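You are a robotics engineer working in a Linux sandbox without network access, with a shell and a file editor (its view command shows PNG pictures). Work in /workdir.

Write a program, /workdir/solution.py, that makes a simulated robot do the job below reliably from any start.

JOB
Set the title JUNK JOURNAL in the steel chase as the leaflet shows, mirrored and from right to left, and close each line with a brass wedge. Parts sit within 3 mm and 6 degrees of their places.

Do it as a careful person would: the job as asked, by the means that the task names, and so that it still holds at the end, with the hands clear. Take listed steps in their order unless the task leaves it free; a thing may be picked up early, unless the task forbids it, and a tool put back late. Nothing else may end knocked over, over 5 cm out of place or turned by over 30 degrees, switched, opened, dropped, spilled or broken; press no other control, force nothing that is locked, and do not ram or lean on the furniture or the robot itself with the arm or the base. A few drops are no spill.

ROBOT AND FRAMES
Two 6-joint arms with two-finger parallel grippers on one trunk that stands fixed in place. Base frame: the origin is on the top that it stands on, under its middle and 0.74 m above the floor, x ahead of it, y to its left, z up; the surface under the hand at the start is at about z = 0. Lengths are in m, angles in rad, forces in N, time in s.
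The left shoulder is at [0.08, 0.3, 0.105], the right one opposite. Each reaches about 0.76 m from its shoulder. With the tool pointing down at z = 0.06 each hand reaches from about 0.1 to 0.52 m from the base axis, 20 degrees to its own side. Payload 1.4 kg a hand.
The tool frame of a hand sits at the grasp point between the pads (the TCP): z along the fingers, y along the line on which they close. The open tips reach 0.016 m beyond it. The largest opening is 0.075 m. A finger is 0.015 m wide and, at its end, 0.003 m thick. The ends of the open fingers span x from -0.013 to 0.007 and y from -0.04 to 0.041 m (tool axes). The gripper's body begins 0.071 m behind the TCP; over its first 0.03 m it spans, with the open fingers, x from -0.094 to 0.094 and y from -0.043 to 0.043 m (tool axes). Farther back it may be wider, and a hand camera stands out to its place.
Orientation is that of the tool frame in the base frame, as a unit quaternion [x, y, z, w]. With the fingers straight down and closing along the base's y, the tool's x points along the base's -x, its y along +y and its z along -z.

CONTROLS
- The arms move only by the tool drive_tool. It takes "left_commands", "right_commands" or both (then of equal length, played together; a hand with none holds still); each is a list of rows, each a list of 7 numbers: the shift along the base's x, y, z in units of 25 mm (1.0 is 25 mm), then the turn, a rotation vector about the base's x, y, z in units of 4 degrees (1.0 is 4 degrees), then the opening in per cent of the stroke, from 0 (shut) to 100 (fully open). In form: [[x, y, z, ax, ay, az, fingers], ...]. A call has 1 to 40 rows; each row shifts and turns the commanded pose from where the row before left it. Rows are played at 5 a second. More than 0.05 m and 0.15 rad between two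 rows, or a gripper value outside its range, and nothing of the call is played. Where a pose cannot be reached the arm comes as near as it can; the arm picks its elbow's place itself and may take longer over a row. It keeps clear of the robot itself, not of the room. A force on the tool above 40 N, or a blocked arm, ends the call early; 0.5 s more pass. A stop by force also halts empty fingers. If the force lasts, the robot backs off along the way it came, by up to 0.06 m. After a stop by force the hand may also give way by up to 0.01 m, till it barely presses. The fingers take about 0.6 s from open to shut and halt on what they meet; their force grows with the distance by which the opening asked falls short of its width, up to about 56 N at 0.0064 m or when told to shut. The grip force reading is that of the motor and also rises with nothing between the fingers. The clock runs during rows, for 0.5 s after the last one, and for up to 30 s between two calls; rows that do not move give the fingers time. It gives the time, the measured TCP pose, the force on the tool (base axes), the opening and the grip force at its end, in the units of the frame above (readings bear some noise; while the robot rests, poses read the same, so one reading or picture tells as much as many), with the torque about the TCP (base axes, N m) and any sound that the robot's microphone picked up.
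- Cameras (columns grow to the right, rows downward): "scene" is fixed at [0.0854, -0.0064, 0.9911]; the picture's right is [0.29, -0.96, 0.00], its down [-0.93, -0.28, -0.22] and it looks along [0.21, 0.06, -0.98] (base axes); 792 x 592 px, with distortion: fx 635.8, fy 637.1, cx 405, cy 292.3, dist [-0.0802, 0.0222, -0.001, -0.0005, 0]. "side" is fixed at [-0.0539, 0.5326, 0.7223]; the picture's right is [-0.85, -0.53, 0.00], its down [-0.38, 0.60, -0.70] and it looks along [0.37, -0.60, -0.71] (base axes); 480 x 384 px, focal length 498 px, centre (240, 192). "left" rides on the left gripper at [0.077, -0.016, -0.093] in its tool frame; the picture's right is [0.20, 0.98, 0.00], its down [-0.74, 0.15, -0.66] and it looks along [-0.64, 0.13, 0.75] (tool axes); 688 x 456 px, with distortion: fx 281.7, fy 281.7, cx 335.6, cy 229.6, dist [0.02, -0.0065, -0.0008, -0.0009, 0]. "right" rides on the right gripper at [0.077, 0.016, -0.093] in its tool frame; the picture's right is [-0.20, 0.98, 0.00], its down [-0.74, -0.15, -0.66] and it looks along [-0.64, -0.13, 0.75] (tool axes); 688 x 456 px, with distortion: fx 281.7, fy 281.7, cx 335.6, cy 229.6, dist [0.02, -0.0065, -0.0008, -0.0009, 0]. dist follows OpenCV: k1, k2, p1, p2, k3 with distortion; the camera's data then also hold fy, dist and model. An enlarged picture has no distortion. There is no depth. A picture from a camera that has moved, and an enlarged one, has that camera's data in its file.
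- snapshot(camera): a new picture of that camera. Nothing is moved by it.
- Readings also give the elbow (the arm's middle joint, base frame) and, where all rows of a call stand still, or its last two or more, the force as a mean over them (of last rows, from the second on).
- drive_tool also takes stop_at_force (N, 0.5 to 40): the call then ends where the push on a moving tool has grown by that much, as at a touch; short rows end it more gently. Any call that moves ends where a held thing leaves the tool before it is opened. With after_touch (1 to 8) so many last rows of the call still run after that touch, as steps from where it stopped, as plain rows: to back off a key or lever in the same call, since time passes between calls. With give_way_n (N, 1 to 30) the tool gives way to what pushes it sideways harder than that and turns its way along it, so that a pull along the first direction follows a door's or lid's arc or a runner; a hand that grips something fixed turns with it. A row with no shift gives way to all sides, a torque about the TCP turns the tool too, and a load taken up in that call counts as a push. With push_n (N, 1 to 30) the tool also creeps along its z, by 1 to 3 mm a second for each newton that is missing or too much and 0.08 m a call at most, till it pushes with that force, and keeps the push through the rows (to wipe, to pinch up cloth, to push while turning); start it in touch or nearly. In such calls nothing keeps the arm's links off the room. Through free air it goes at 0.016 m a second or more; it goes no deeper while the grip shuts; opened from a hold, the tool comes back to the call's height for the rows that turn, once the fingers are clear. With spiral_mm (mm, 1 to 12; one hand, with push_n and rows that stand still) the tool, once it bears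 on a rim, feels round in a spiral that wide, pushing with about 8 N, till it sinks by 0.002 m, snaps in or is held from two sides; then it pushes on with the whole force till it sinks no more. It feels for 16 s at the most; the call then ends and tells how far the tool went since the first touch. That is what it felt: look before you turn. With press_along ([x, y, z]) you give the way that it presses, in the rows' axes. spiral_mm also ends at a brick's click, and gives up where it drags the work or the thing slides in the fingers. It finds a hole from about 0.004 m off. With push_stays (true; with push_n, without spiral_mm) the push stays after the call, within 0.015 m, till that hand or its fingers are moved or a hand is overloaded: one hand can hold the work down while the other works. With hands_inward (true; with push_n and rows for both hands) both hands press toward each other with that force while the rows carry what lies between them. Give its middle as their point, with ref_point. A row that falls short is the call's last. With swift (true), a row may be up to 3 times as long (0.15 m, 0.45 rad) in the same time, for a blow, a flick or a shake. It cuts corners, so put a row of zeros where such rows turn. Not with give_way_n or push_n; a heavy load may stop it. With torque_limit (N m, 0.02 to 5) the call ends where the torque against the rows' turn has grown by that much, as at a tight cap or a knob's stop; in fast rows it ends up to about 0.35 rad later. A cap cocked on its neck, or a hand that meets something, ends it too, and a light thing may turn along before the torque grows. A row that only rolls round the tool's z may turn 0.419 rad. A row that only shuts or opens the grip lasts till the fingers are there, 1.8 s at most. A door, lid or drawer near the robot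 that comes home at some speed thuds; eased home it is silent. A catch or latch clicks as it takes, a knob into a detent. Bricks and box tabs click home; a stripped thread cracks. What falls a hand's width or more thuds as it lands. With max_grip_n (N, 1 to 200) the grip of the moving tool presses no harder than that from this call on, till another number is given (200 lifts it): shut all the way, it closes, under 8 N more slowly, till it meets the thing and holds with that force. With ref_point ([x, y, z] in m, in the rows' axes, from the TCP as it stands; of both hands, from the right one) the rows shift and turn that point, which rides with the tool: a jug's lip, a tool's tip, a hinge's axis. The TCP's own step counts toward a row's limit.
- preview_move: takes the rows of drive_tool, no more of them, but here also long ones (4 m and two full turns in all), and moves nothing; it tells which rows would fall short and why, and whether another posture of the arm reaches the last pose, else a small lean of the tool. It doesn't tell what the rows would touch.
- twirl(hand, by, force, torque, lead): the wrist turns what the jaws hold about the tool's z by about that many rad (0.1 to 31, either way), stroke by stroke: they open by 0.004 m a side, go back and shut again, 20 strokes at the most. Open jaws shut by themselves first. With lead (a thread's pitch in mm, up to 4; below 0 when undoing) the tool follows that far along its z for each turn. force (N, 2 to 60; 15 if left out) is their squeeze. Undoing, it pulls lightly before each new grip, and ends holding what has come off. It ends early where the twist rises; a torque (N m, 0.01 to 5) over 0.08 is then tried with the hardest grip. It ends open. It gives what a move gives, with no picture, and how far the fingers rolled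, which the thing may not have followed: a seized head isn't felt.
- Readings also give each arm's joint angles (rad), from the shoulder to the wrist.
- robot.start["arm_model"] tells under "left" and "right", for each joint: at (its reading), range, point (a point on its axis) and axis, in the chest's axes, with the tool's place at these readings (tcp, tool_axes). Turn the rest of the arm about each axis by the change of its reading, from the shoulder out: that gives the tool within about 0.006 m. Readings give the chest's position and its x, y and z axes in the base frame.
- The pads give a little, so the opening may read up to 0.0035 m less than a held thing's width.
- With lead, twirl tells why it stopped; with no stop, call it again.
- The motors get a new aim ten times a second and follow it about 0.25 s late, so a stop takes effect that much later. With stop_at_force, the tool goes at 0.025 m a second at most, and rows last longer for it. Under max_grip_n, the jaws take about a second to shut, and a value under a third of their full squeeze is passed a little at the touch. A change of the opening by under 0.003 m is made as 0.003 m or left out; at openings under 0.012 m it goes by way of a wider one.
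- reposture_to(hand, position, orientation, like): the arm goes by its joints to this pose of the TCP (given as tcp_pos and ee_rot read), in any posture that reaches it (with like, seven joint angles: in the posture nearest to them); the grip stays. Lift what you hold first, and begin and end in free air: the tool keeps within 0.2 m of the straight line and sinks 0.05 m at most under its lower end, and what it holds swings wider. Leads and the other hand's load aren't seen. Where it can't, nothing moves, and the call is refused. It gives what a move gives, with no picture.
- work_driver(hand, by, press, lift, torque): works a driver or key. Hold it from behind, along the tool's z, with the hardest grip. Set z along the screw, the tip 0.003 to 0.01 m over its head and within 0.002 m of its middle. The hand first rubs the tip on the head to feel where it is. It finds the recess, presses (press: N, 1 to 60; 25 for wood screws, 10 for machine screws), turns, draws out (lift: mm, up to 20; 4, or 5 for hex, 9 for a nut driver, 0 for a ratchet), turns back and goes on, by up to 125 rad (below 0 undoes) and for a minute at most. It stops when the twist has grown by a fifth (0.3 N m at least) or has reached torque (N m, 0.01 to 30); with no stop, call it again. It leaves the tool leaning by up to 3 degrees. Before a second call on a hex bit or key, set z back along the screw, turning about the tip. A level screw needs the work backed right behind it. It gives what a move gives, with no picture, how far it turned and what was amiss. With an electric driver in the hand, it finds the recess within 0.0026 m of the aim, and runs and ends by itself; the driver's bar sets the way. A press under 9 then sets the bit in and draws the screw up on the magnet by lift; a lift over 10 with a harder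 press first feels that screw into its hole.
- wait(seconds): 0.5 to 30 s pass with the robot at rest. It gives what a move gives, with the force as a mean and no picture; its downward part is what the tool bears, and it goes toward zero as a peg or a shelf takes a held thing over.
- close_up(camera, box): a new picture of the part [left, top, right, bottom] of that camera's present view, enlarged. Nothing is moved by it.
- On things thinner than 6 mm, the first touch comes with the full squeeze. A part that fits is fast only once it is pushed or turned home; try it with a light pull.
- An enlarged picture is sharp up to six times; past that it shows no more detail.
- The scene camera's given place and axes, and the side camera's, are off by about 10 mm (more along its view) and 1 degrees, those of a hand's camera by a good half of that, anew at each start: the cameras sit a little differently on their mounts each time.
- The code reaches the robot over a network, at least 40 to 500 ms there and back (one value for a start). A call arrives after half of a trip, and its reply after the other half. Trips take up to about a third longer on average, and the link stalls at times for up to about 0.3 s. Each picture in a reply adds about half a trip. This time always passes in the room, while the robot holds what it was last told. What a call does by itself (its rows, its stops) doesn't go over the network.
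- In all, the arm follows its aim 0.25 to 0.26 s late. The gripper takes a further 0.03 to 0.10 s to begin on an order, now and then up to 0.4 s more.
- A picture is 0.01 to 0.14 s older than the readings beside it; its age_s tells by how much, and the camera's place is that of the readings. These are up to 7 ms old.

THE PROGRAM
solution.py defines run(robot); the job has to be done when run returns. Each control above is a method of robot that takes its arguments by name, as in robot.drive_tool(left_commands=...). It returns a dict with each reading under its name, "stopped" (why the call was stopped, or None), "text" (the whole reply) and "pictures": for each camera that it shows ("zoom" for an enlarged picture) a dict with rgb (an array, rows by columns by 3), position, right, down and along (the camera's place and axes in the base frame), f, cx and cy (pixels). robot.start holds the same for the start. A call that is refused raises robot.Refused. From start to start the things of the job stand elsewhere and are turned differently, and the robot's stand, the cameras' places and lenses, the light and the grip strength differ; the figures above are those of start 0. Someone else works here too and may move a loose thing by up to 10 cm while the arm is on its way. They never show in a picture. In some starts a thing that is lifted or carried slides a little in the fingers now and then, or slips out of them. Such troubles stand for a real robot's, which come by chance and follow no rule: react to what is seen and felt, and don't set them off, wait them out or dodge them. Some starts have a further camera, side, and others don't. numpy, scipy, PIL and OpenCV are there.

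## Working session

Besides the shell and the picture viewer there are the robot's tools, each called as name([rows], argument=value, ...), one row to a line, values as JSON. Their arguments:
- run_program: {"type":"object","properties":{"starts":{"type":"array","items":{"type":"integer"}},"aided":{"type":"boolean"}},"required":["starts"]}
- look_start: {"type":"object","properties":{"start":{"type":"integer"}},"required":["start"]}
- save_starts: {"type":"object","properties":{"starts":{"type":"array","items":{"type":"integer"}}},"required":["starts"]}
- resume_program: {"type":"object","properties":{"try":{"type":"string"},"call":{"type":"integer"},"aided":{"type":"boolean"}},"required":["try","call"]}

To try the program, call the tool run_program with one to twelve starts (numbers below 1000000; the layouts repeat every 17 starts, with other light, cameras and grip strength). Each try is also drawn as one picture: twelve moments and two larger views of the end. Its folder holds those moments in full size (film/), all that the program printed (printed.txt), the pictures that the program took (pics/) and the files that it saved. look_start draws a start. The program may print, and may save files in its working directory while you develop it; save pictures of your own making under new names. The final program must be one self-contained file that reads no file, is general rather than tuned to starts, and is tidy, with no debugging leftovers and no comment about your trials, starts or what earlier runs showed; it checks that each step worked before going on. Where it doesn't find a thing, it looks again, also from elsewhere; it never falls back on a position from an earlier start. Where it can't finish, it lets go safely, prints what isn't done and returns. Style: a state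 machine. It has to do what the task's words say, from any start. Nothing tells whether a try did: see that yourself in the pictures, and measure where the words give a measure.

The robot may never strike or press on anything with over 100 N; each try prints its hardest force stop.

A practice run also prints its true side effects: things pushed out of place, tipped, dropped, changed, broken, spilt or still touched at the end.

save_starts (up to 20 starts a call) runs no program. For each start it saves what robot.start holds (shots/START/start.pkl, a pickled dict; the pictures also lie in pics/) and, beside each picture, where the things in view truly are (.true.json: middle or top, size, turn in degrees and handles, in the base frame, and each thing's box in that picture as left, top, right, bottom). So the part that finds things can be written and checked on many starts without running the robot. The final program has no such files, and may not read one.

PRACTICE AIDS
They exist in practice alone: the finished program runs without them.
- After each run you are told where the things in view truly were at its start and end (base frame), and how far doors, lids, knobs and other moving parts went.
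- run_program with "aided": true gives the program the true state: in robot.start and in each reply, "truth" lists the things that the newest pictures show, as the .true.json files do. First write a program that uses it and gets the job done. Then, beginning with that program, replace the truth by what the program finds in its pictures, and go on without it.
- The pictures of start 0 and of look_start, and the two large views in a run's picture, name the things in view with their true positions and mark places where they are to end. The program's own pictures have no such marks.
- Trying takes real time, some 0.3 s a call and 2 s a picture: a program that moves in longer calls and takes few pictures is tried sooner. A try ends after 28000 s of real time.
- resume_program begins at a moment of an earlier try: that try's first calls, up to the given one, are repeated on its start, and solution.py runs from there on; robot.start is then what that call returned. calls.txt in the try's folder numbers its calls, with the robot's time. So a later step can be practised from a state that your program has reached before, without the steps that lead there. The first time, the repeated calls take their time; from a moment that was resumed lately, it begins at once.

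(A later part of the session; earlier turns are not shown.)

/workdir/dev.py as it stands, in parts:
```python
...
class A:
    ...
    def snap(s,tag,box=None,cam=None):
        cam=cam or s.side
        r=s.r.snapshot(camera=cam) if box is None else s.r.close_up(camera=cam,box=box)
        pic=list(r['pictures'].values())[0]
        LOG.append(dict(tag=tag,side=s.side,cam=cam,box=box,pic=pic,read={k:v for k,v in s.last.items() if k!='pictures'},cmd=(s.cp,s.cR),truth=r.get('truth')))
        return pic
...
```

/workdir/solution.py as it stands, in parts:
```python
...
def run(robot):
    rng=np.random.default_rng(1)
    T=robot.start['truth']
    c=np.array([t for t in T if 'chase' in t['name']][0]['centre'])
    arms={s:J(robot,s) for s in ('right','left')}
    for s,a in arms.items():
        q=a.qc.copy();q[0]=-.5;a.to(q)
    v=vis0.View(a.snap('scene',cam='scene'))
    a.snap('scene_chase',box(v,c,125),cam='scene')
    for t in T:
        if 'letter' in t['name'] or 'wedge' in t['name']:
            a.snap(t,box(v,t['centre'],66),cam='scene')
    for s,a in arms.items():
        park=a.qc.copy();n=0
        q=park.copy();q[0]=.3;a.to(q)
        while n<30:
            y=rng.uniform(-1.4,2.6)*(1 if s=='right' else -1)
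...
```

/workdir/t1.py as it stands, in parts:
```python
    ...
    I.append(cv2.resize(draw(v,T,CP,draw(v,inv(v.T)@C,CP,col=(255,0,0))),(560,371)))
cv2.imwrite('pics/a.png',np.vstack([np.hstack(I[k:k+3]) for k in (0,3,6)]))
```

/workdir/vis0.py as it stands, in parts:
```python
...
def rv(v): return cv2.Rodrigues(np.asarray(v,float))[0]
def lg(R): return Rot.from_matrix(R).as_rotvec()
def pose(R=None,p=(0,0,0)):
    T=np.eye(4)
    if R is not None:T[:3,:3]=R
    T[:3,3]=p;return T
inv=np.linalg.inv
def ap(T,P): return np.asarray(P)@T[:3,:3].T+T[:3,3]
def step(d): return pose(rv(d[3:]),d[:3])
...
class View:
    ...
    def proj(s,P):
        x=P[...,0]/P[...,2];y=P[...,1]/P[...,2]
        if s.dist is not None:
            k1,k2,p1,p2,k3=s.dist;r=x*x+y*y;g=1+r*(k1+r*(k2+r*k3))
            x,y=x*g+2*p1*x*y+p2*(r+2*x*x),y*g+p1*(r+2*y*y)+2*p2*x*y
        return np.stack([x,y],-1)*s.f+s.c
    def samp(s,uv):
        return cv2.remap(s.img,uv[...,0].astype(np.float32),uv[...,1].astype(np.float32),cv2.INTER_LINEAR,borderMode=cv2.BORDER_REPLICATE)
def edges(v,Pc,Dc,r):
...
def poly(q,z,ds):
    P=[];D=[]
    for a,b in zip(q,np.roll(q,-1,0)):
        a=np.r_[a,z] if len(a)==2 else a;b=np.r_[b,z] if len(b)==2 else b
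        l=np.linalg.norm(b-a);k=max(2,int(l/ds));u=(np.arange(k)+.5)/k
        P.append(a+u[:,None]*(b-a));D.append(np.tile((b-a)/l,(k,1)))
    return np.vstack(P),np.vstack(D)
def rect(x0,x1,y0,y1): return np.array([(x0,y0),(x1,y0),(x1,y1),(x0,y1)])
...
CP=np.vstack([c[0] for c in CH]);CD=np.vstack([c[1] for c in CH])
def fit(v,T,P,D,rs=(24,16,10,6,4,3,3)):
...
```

```bash
cd /workdir
cat > t5.py <<'E'
from vis0 import *
import pickle
from scipy.optimize import least_squares
np.set_printoptions(precision=2,suppress=True,linewidth=170)
st,L=pickle.load(open('runs/010_start22/log.pkl','rb'))
t=[t for t in st['truth'] if 'chase' in t['name']][0]
C=pose(rv([0,0,np.radians(t['yaw'])]),(*t['centre'][:2],0))
l=[l for l in L if l['tag']=='scene_chase'][0];v=View(l['pic'])
best=max((fit(v,inv(v.T)@C@pose(None,(dx,dy,0)),CP,CD) for dx in np.arange(-.024,.025,.008) for dy in np.arange(-.024,.025,.008)),key=lambda r:r[1])
print(best[1:]); Tc=C@inv(best[0]); print((Tc[:3,3]-v.T[:3,3])*1e3,np.degrees(lg(Tc[:3,:3]@v.T[:3,:3].T)))
S=20;I=[];G={}
for l in L:
    if not(isinstance(l['tag'],dict) and l['cam']=='scene'):continue
    t=l['tag'];v=View(l['pic'])
    B=pose(rv([0,0,np.radians(t['yaw'])]),(*t['centre'][:2],0))
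    def rectify(B,z):
        xs=(np.arange(36*S)+.5)/S-18
        X,Y=np.meshgrid(xs,-xs);P=np.stack([X/1e3,Y/1e3,X*0+z],-1)
        u=v.proj(ap(inv(Tc)@B,P)).astype(np.float32)
        return cv2.remap(v.rgb,u[...,0],u[...,1],cv2.INTER_CUBIC)
    w=t['size'][0]
    def mk(x): return poly(rect(-x[3]/2,x[3]/2,-x[4]/2,x[4]/2),.022,.0007)
    # silhouette start, then planar fit of the top face with free size
    im=rectify(B,.022).astype(np.float32)+10
    x=np.array([0,0,0,w,.025])
    sc=[]
    for dx in np.arange(-.006,.0061,.0004):
        for dy in np.arange(-.006,.0061,.0004):
            P0,_=mk([0,0,0,w-.001,.024]);P1,_=mk([0,0,0,w+.001,.026])
            f=lambda P:v.samp(v.proj(ap(inv(Tc)@B,P+[dx,dy,0]))[None])[0,:,0].mean()
            sc.append((f(P0)-f(P1),dx,dy))
    x[:2]=max(sc)[1:]
    for r in (3,2,2,2):
        P,D=poly(rect(-.5,.5,-.5,.5),0,1/30)
        def pts(x): return ap(inv(Tc)@B@step([x[0],x[1],0,0,0,x[2]]),P*[x[3],x[4],0]+[0,0,.022])
        q,n,ok=edges(v,pts(x),D@(inv(Tc)@B)[:3,:3].T,r)
        f=least_squares(lambda x:((v.proj(pts(x))-q)*n).sum(1)*ok,x,loss='cauchy',f_scale=.3,x_scale=[.001,.001,.05,.001,.001]);x=f.x
    print(t['name'],x[:2]*1e3,np.degrees(x[2]).round(1),x[3:]*1e3,np.median(np.abs(f.fun)).round(2))
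    B2=B@step([x[0],x[1],0,0,0,x[2]])
    im=rectify(B2,.023);G.setdefault(t['name'],[]).append(im)
    im=im[:,:,::-1].copy();cv2.rectangle(im,(int((18-x[3]*500)*S),int((18-x[4]*500)*S)),(int((18+x[3]*500)*S),int((18+x[4]*500)*S)),(0,0,255),1)
    I.append(cv2.resize(im,(270,270),interpolation=cv2.INTER_AREA))
pickle.dump(G,open('glyph_imgs.pkl','wb'))
I.append(I[0]*0)
cv2.imwrite('pics/a.png',np.vstack([np.hstack(I[:7]),np.hstack(I[7:14])]))
E
python3 t5.py
```

```text
(np.float64(0.9811320754716981), np.float64(0.16778625366728148))
[ -7.94  11.32 -11.78] [0.82 0.39 1.32]
letter j block [-0.45  0.92] 0.4 [16.05 26.01] 0.11
letter u block [-1.07 -1.48] 0.2 [19.82 26.06] 0.08
letter n block [-0.77  1.42] -0.1 [22.21 25.74] 0.05
letter k block [-1.81 -0.46] 0.5 [20.93 25.68] 0.1
brass wedge [-1.53 -0.11] 0.3 [13.49 24.83] 0.07
letter j block [-0.28 -0.32] 0.4 [16.11 25.63] 0.07
letter o block [-2.43  1.4 ] 0.6 [23.43 25.74] 0.05
letter u block [-2.39  0.92] -0.1 [19.69 25.78] 0.06
letter r block [0.32 0.9 ] 0.5 [18.57 25.95] 0.08
letter n block [2.   0.66] 0.5 [22.31 25.63] 0.08
letter a block [ 0.91 -2.75] 0.7 [24.71 25.83] 0.09
letter l block [-0.62 -0.22] 0.1 [17.35 25.6 ] 0.09
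brass wedge [ 0.43 -1.32] -0.1 [14.32 25.36] 0.07
```

View /workdir/pics/a.png

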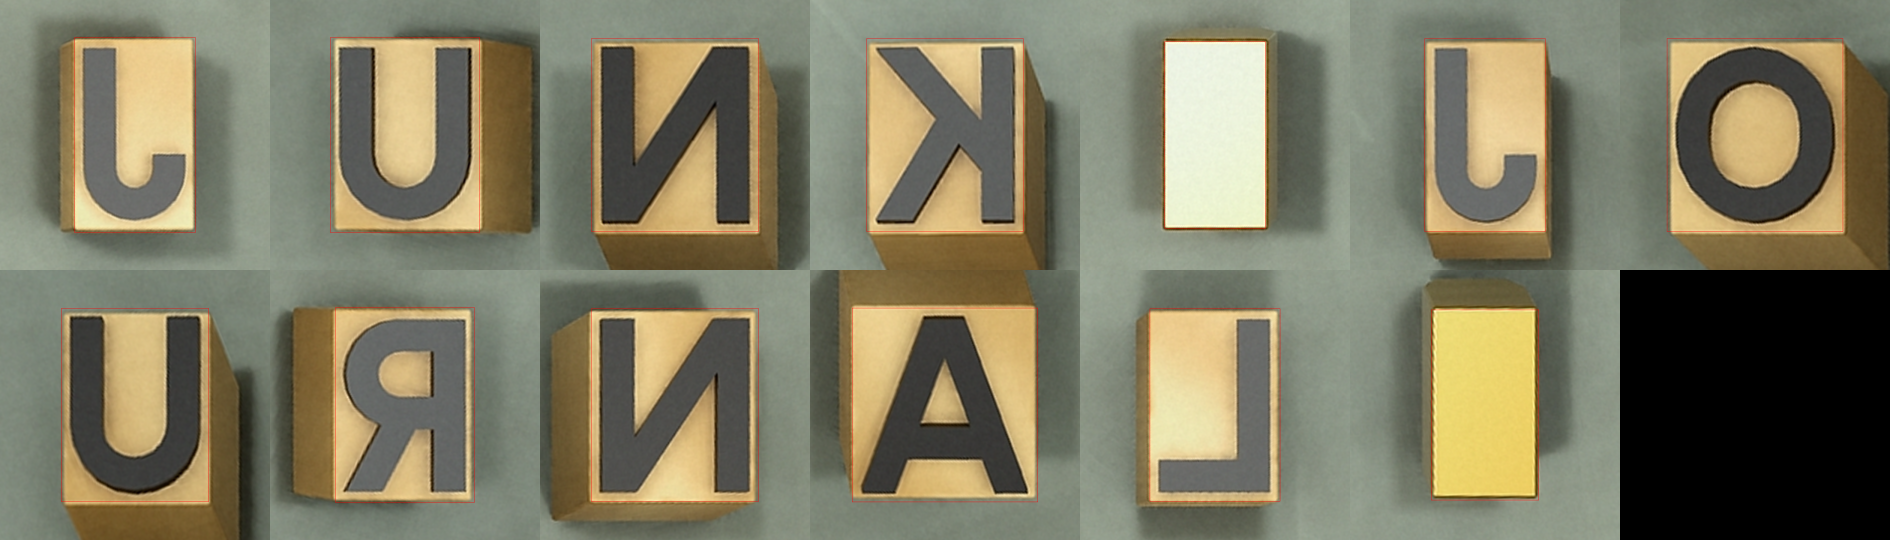

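```bash
cd /workdir
cat > t6.py <<'E'
from vis0 import *
import pickle
from layout import things
I=[]
for s in range(17):
    best=None
    for k in (s,s+17,s+34):
        if k>36:continue
        d=pickle.load(open(f'shots/{k}/start.pkl','rb'))
        for c in ('scene','side'):
            if c in d['pictures']:
                p=d['pictures'][c]
                if best is None or p['along'][2]<best['along'][2]:best=p
    v=View(best)
    X,Y=np.meshgrid(np.arange(.8,-.05,-.0028),np.arange(.55,-.8,-.0028),indexing='ij')
    u=v.proj(ap(inv(v.T),np.stack([X,Y,X*0],-1))).astype(np.float32)
    im=cv2.remap(v.rgb,u[...,0],u[...,1],cv2.INTER_LINEAR)[:,:,::-1].copy()
    for x in (.5,.6): im[int((.8-x)/.0028),::3]=(0,0,255)
    cv2.putText(im,str(s),(10,30),0,1,(0,0,255),2);I.append(im)
I+=[I[0]*0]*3
cv2.imwrite('pics/a.png',np.vstack([np.hstack(I[k:k+4]) for k in range(0,20,4)]))
E
python3 t6.py
```

```text
(no output)
```

View /workdir/pics/a.png

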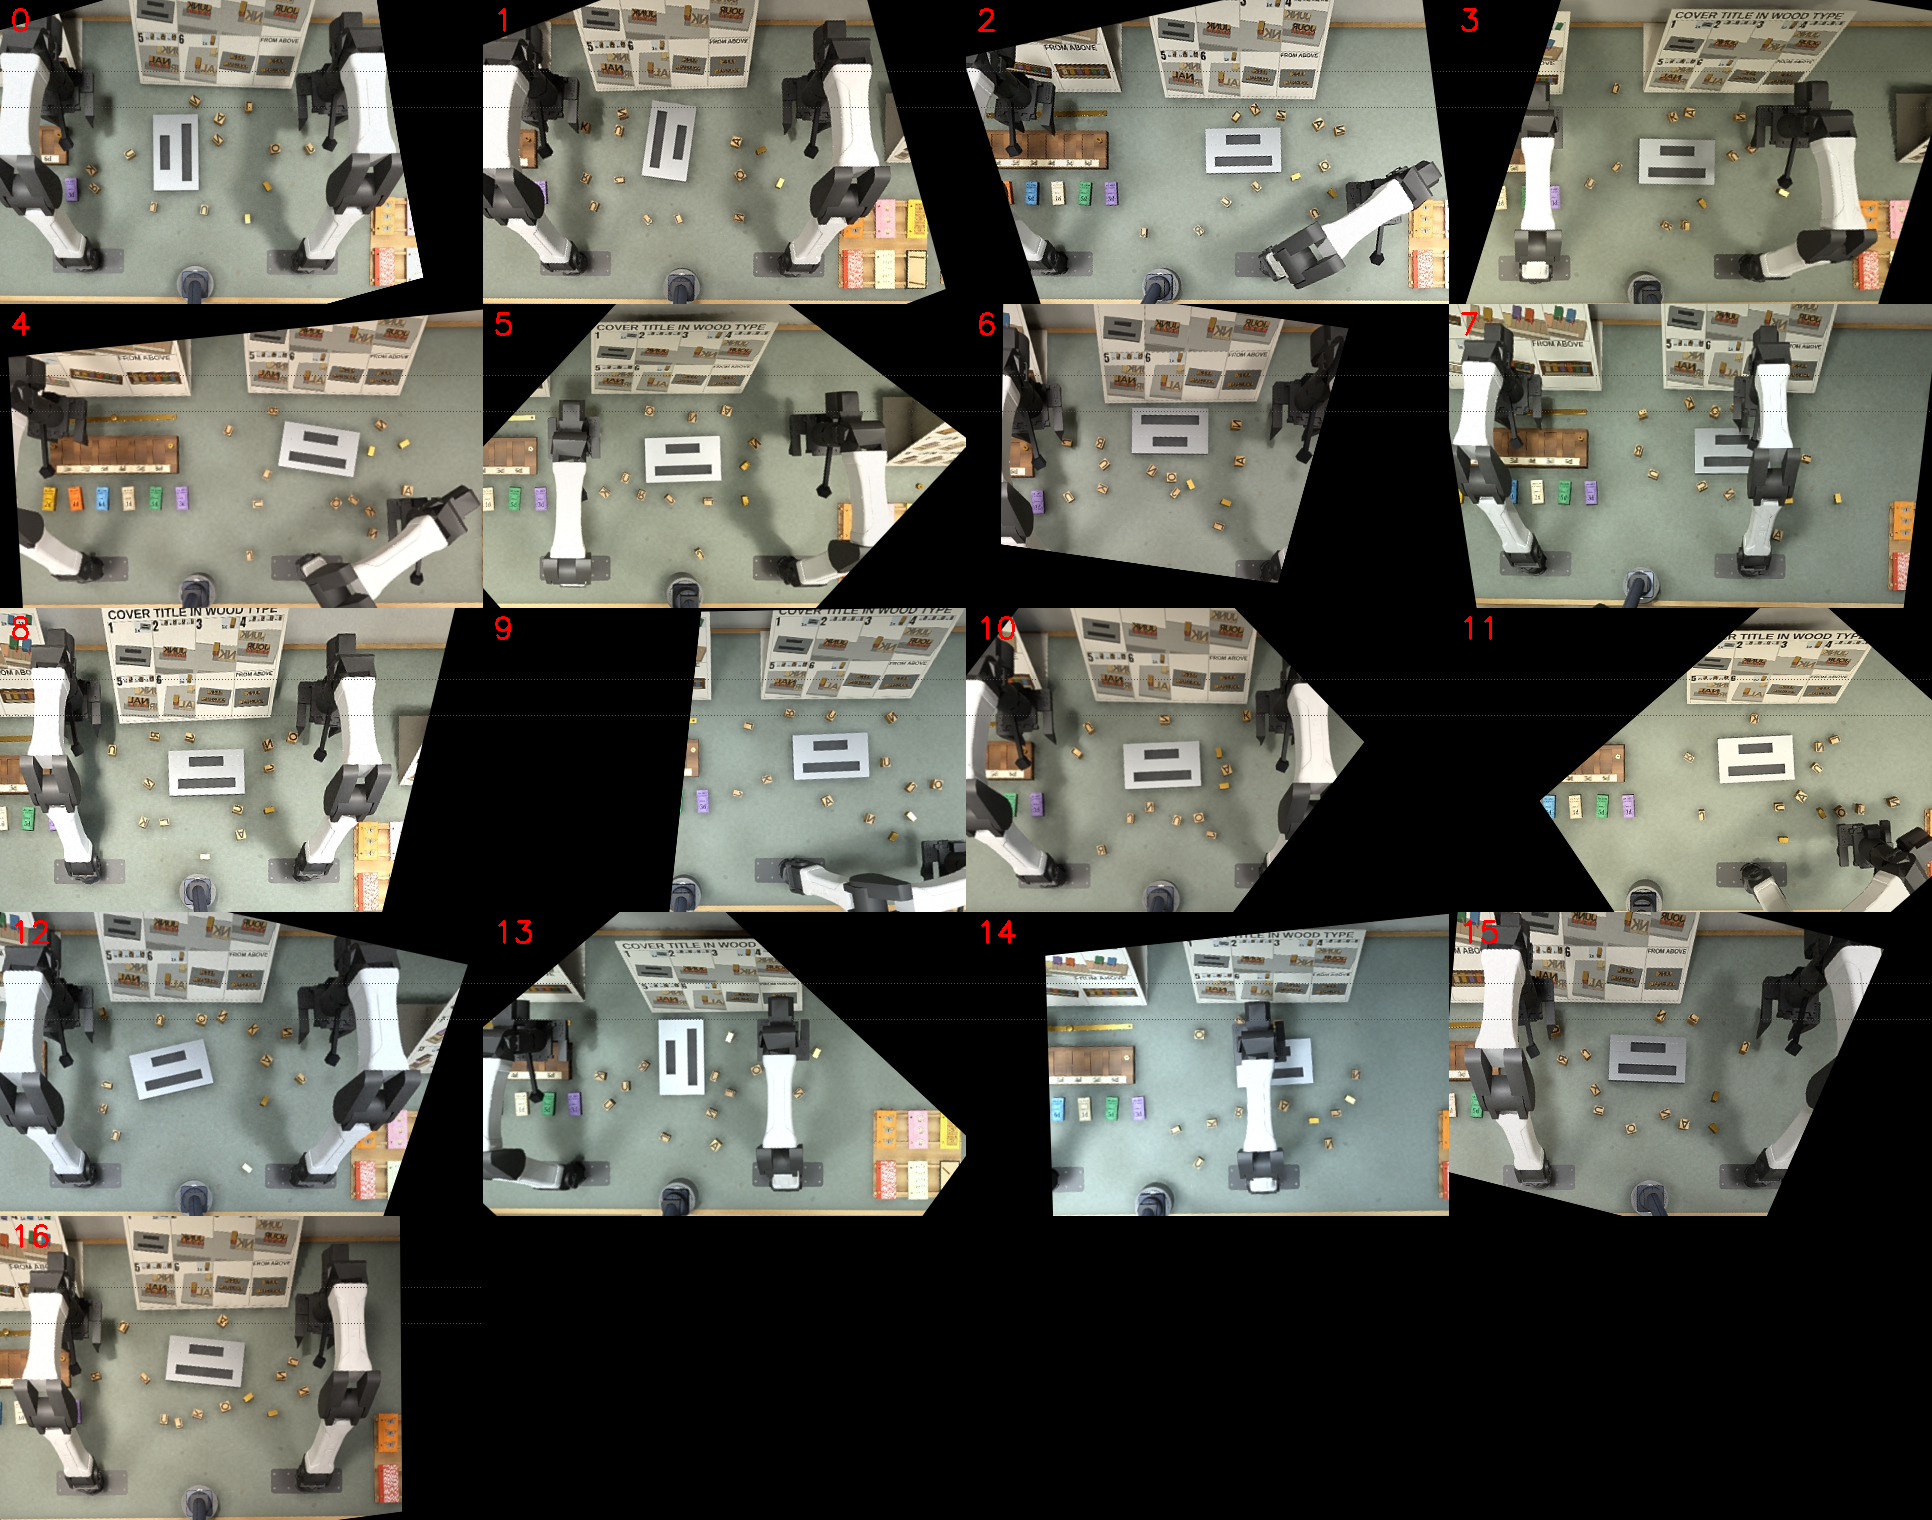

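```bash
cd /workdir
python3 - <<'E'
s=open('t5.py').read()
s=s.replace("G.setdefault(t['name'],[]).append(im)","G.setdefault(t['name'],[]).append((im,ap(inv(B2),Tc[:3,3])))")
open('t5.py','w').write(s)
E
python3 t5.py >/dev/null; cat > t7.py <<'E'
import pickle,cv2,numpy as np
G=pickle.load(open('glyph_imgs.pkl','rb'));S=20;I=[];OUT={}
for name,l in G.items():
    if 'wedge' in name:continue
    im,c=l[0];k=name.split()[1].upper()
    f=cv2.GaussianBlur(im.astype(np.float32),(0,0),2);F=f[...,0]-f[...,2]
    R=f[...,0]
    core=((F<22)&(R<135)).astype(np.uint8);core[:110]=0;core[-110:]=0
    n,lab=cv2.connectedComponents(cv2.erode(core,np.ones((15,15),np.uint8)))
    box=np.zeros_like(core);box[160:560,230:490]=1
    i=max(range(1,n),key=lambda i:((lab==i)&(box>0)).sum())
    g=lab==i;lo=np.median(R[g]);near=cv2.dilate(g.astype(np.uint8),np.ones((31,31),np.uint8))>0
    hi=np.percentile(R[near],92)
    m=(near&(R<(lo+hi)/2)).astype(np.uint8)
    n,lab=cv2.connectedComponents(m);m=(lab==np.bincount(lab[g])[1:].argmax()+1).astype(np.uint8)
    d=c[:2]/c[2]*1.0*S*[1,-1]
    m=m&cv2.warpAffine(m,np.float32([[1,0,-d[0]],[0,1,-d[1]]]),(720,720),flags=cv2.INTER_NEAREST)
    cs,_=cv2.findContours(m,cv2.RETR_CCOMP,cv2.CHAIN_APPROX_NONE)
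    cs=[c_[:,0].astype(float) for c_ in cs if len(c_)>100]
    a=np.vstack(cs);ctr=(a.max(0)+a.min(0))/2
    print(k,((a.max(0)-a.min(0)+1)/S).round(2),(d/S).round(2))
    o=[]
    for c_ in cs:
        p=cv2.approxPolyDP(np.float32(c_),2.6,True)[:,0]
        o.append(((p-ctr)/S*[1,-1]).round(1)); print('  ',' '.join('%g,%g'%tuple(x) for x in o[-1]))
    OUT[k]=o
    im=im[:,:,::-1].copy()
    cv2.polylines(im,[np.int32(x*[1,-1]*S+ctr) for x in o],True,(0,0,255),2);I.append(cv2.resize(im[80:640,80:640],(240,240),interpolation=cv2.INTER_AREA))
cv2.imwrite('pics/a.png',np.hstack(I));pickle.dump(OUT,open('glyphs.pkl','wb'))
E
python3 t7.py
```

```text
J [13.55 22.95] [-0.08  0.02]
   -6.6,11.4 -6.8,11.2 -6.6,-5 -6.2,-7.2 -5.2,-9 -3.9,-10.2 -2.7,-10.8 -1.6,-11.2 -0,-11.4 2.1,-11.2 3.9,-10.2 5.5,-8.7 6.6,-6.4 6.8,-2.9 6.6,-2.8 2.6,-2.8 2.6,-4.8 2.3,-5.8 1.6,-6.8 0.6,-7.2 -0.8,-7.1 -2,-6.2 -2.5,-4.6 -2.5,11.2 -2.7,11.4 -3.6,11.4
U [17.35 22.95] [0.32 0.05]
   -8.6,11.4 -8.6,-3.2 -8.2,-5.4 -7.2,-7.5 -5.1,-9.8 -3,-10.9 -1.8,-11.2 0.2,-11.4 2.4,-11.1 4.8,-10 7,-8 8.2,-5.7 8.5,-4 8.6,11.4 4.2,11.3 4.3,-3 4.1,-4.2 3.5,-5.4 2.5,-6.4 1.4,-7 0.4,-7.2 -1.2,-7 -2.4,-6.5 -3.4,-5.4 -4,-4.2 -4.3,-2.8 -4.4,11.4
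N [19.6  23.15] [0.12 0.34]
   -9.7,11.5 -9.7,-11.5 -5.3,-11.6 -4.9,-11.4 2,-0.7 5.3,3.7 5.5,3.2 5.7,0.1 5.7,-11.4 9.7,-11.5 9.7,11.4 5.4,11.6 5,11.4 -2,0.7 -5.1,-3.8 -5.6,-1.7 -5.6,11.4
K [18.3 23.2] [0.13 0.34]
   8.9,11.5 5.1,11.5 4.9,11.4 4.9,5 4.7,2 3.1,3.6 -3.7,11.5 -8.8,11.5 -8.7,10.8 -1.6,2.7 -1.3,1.8 -8.5,-10.2 -9.1,-11.5 -4.3,-11.5 1.8,-1.6 3,-2.7 4.9,-5.1 4.9,-11.5 9,-11.5 9.1,9
O [20.85 23.15] [0.28 0.32]
   -0,11.6 -2.8,11.2 -4,10.7 -6.1,9.6 -8,7.8 -8.8,6.8 -10,4.2 -10.4,1.5 -10.4,-0.9 -9.8,-4.4 -8.5,-7 -6.4,-9.2 -4.4,-10.4 -2.8,-11.2 -0.5,-11.6 0.8,-11.6 3.4,-11 5.5,-10 6.4,-9.4 8.4,-7.4 9.9,-4.4 10.4,-1.6 10.4,1.6 9.8,4.4 8.4,7.1 6.2,9.4 3.4,10.9
   -0.2,7.2 1.6,7 3.6,6.1 5,4.6 5.8,3.2 6.1,1.5 6,-2.1 5.8,-3.2 5.1,-4.5 3.4,-6.2 1.8,-7 0.4,-7.2 -2,-7 -3.6,-6.2 -5.2,-4.4 -5.8,-3.2 -6.2,-0.2 -5.8,2.8 -5,4.6 -3.4,6.1 -2,6.8
R [16.  22.9] [-0.26 -0.04]
   7.9,11.4 -1.2,11.4 -2.5,11.2 -4.9,10.1 -6.7,8.3 -7.6,6.7 -7.9,5.5 -8,3.6 -7.7,2.1 -6.6,-0.1 -5,-1.7 -4,-2.2 -3.5,-2.8 -7.5,-10.4 -7.5,-11.3 -3.1,-11.3 1.4,-3.1 3.2,-3.1 3.5,-3.3 3.7,-11.4 8,-11.4
   -3.3,5.8 -2.5,6.7 -1.4,7.2 -0.2,7.4 3.4,7.3 3.6,6.4 3.5,1.2 3.4,1.1 -0.6,1 -2.3,1.6 -3.1,2.4 -3.6,3.4 -3.7,4.5
A [21.9  23.25] [-0.09 -0.36]
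   -2.7,11.5 -10.9,-10.9 -10.9,-11.5 -6.7,-11.6 -5.1,-7.3 -4.9,-7.1 -3.6,-7 4.9,-7.1 6.8,-11.6 10.9,-11.6 10.9,-11.1 2.6,11.4
   -0,6.1 0.3,5.8 2.1,1 3.3,-2.4 3.1,-2.6 -0.7,-2.8 -3,-2.7 -3.3,-2 -0.6,5.1
L [14.75 23.05] [-0.1   0.04]
   7.2,11.4 3.1,11.4 3,-7 2.3,-7.2 0.6,-7.3 -7.2,-7.2 -7.4,-8.6 -7.2,-11.4 -5.8,-11.5 7.3,-11.4
```

View /workdir/pics/a.png

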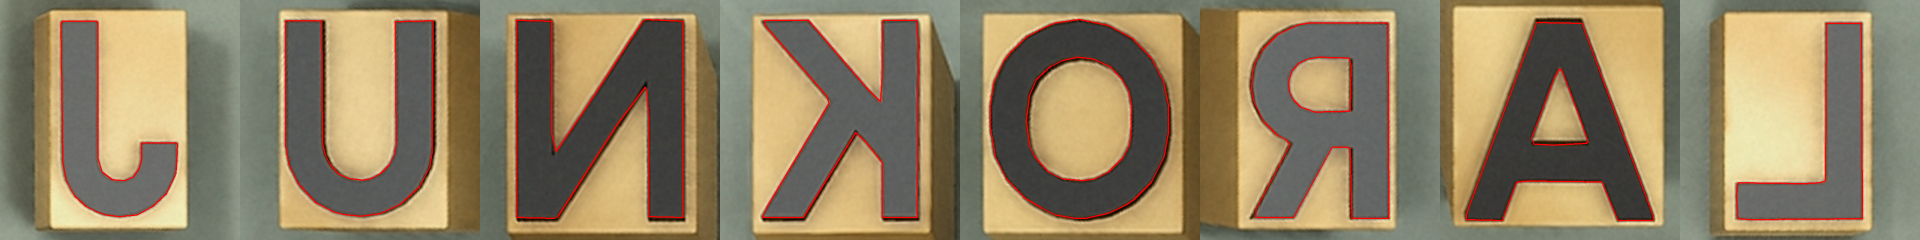

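```bash
cd /workdir; python3 -c "
import pickle,cv2,numpy as np
st,L=pickle.load(open('runs/005_start5/log.pkl','rb'))
I=[]
for i in (0,5,13,18):
  im=L[i]['pic']['rgb'][160:456,40:660,::-1];im=np.uint8(255*(im/255.)**.55);im=cv2.resize(im,None,fx=1.5,fy=1.5,interpolation=cv2.INTER_CUBIC)
  for x in range(50,660,50): cv2.putText(im,str(x),(int((x-40)*1.5),12),0,.4,(0,0,255));im[::6,int((x-40)*1.5)]=(0,0,255)
  for y in range(200,456,50): cv2.putText(im,str(y),(0,int((y-160)*1.5)),0,.4,(0,0,255));im[int((y-160)*1.5),::6]=(0,0,255)
  I.append(im)
cv2.imwrite('pics/a.png',np.vstack([np.hstack(I[:2]),np.hstack(I[2:])]))
W=[]
for run in ('010_start22','010_start42'):
  st,L=pickle.load(open(f'runs/{run}/log.pkl','rb'))
  W+=[l['pic']['rgb'][:,:,::-1] for l in L if isinstance(l['tag'],dict) and 'wedge' in l['tag']['name'] and (l['cam']!='scene' or run[-2:]=='42')]
print(len(W))
cv2.imwrite('pics/b.png',np.hstack([cv2.resize(w,(600,420)) for w in W[:3]]))
"
```

```text
2
```

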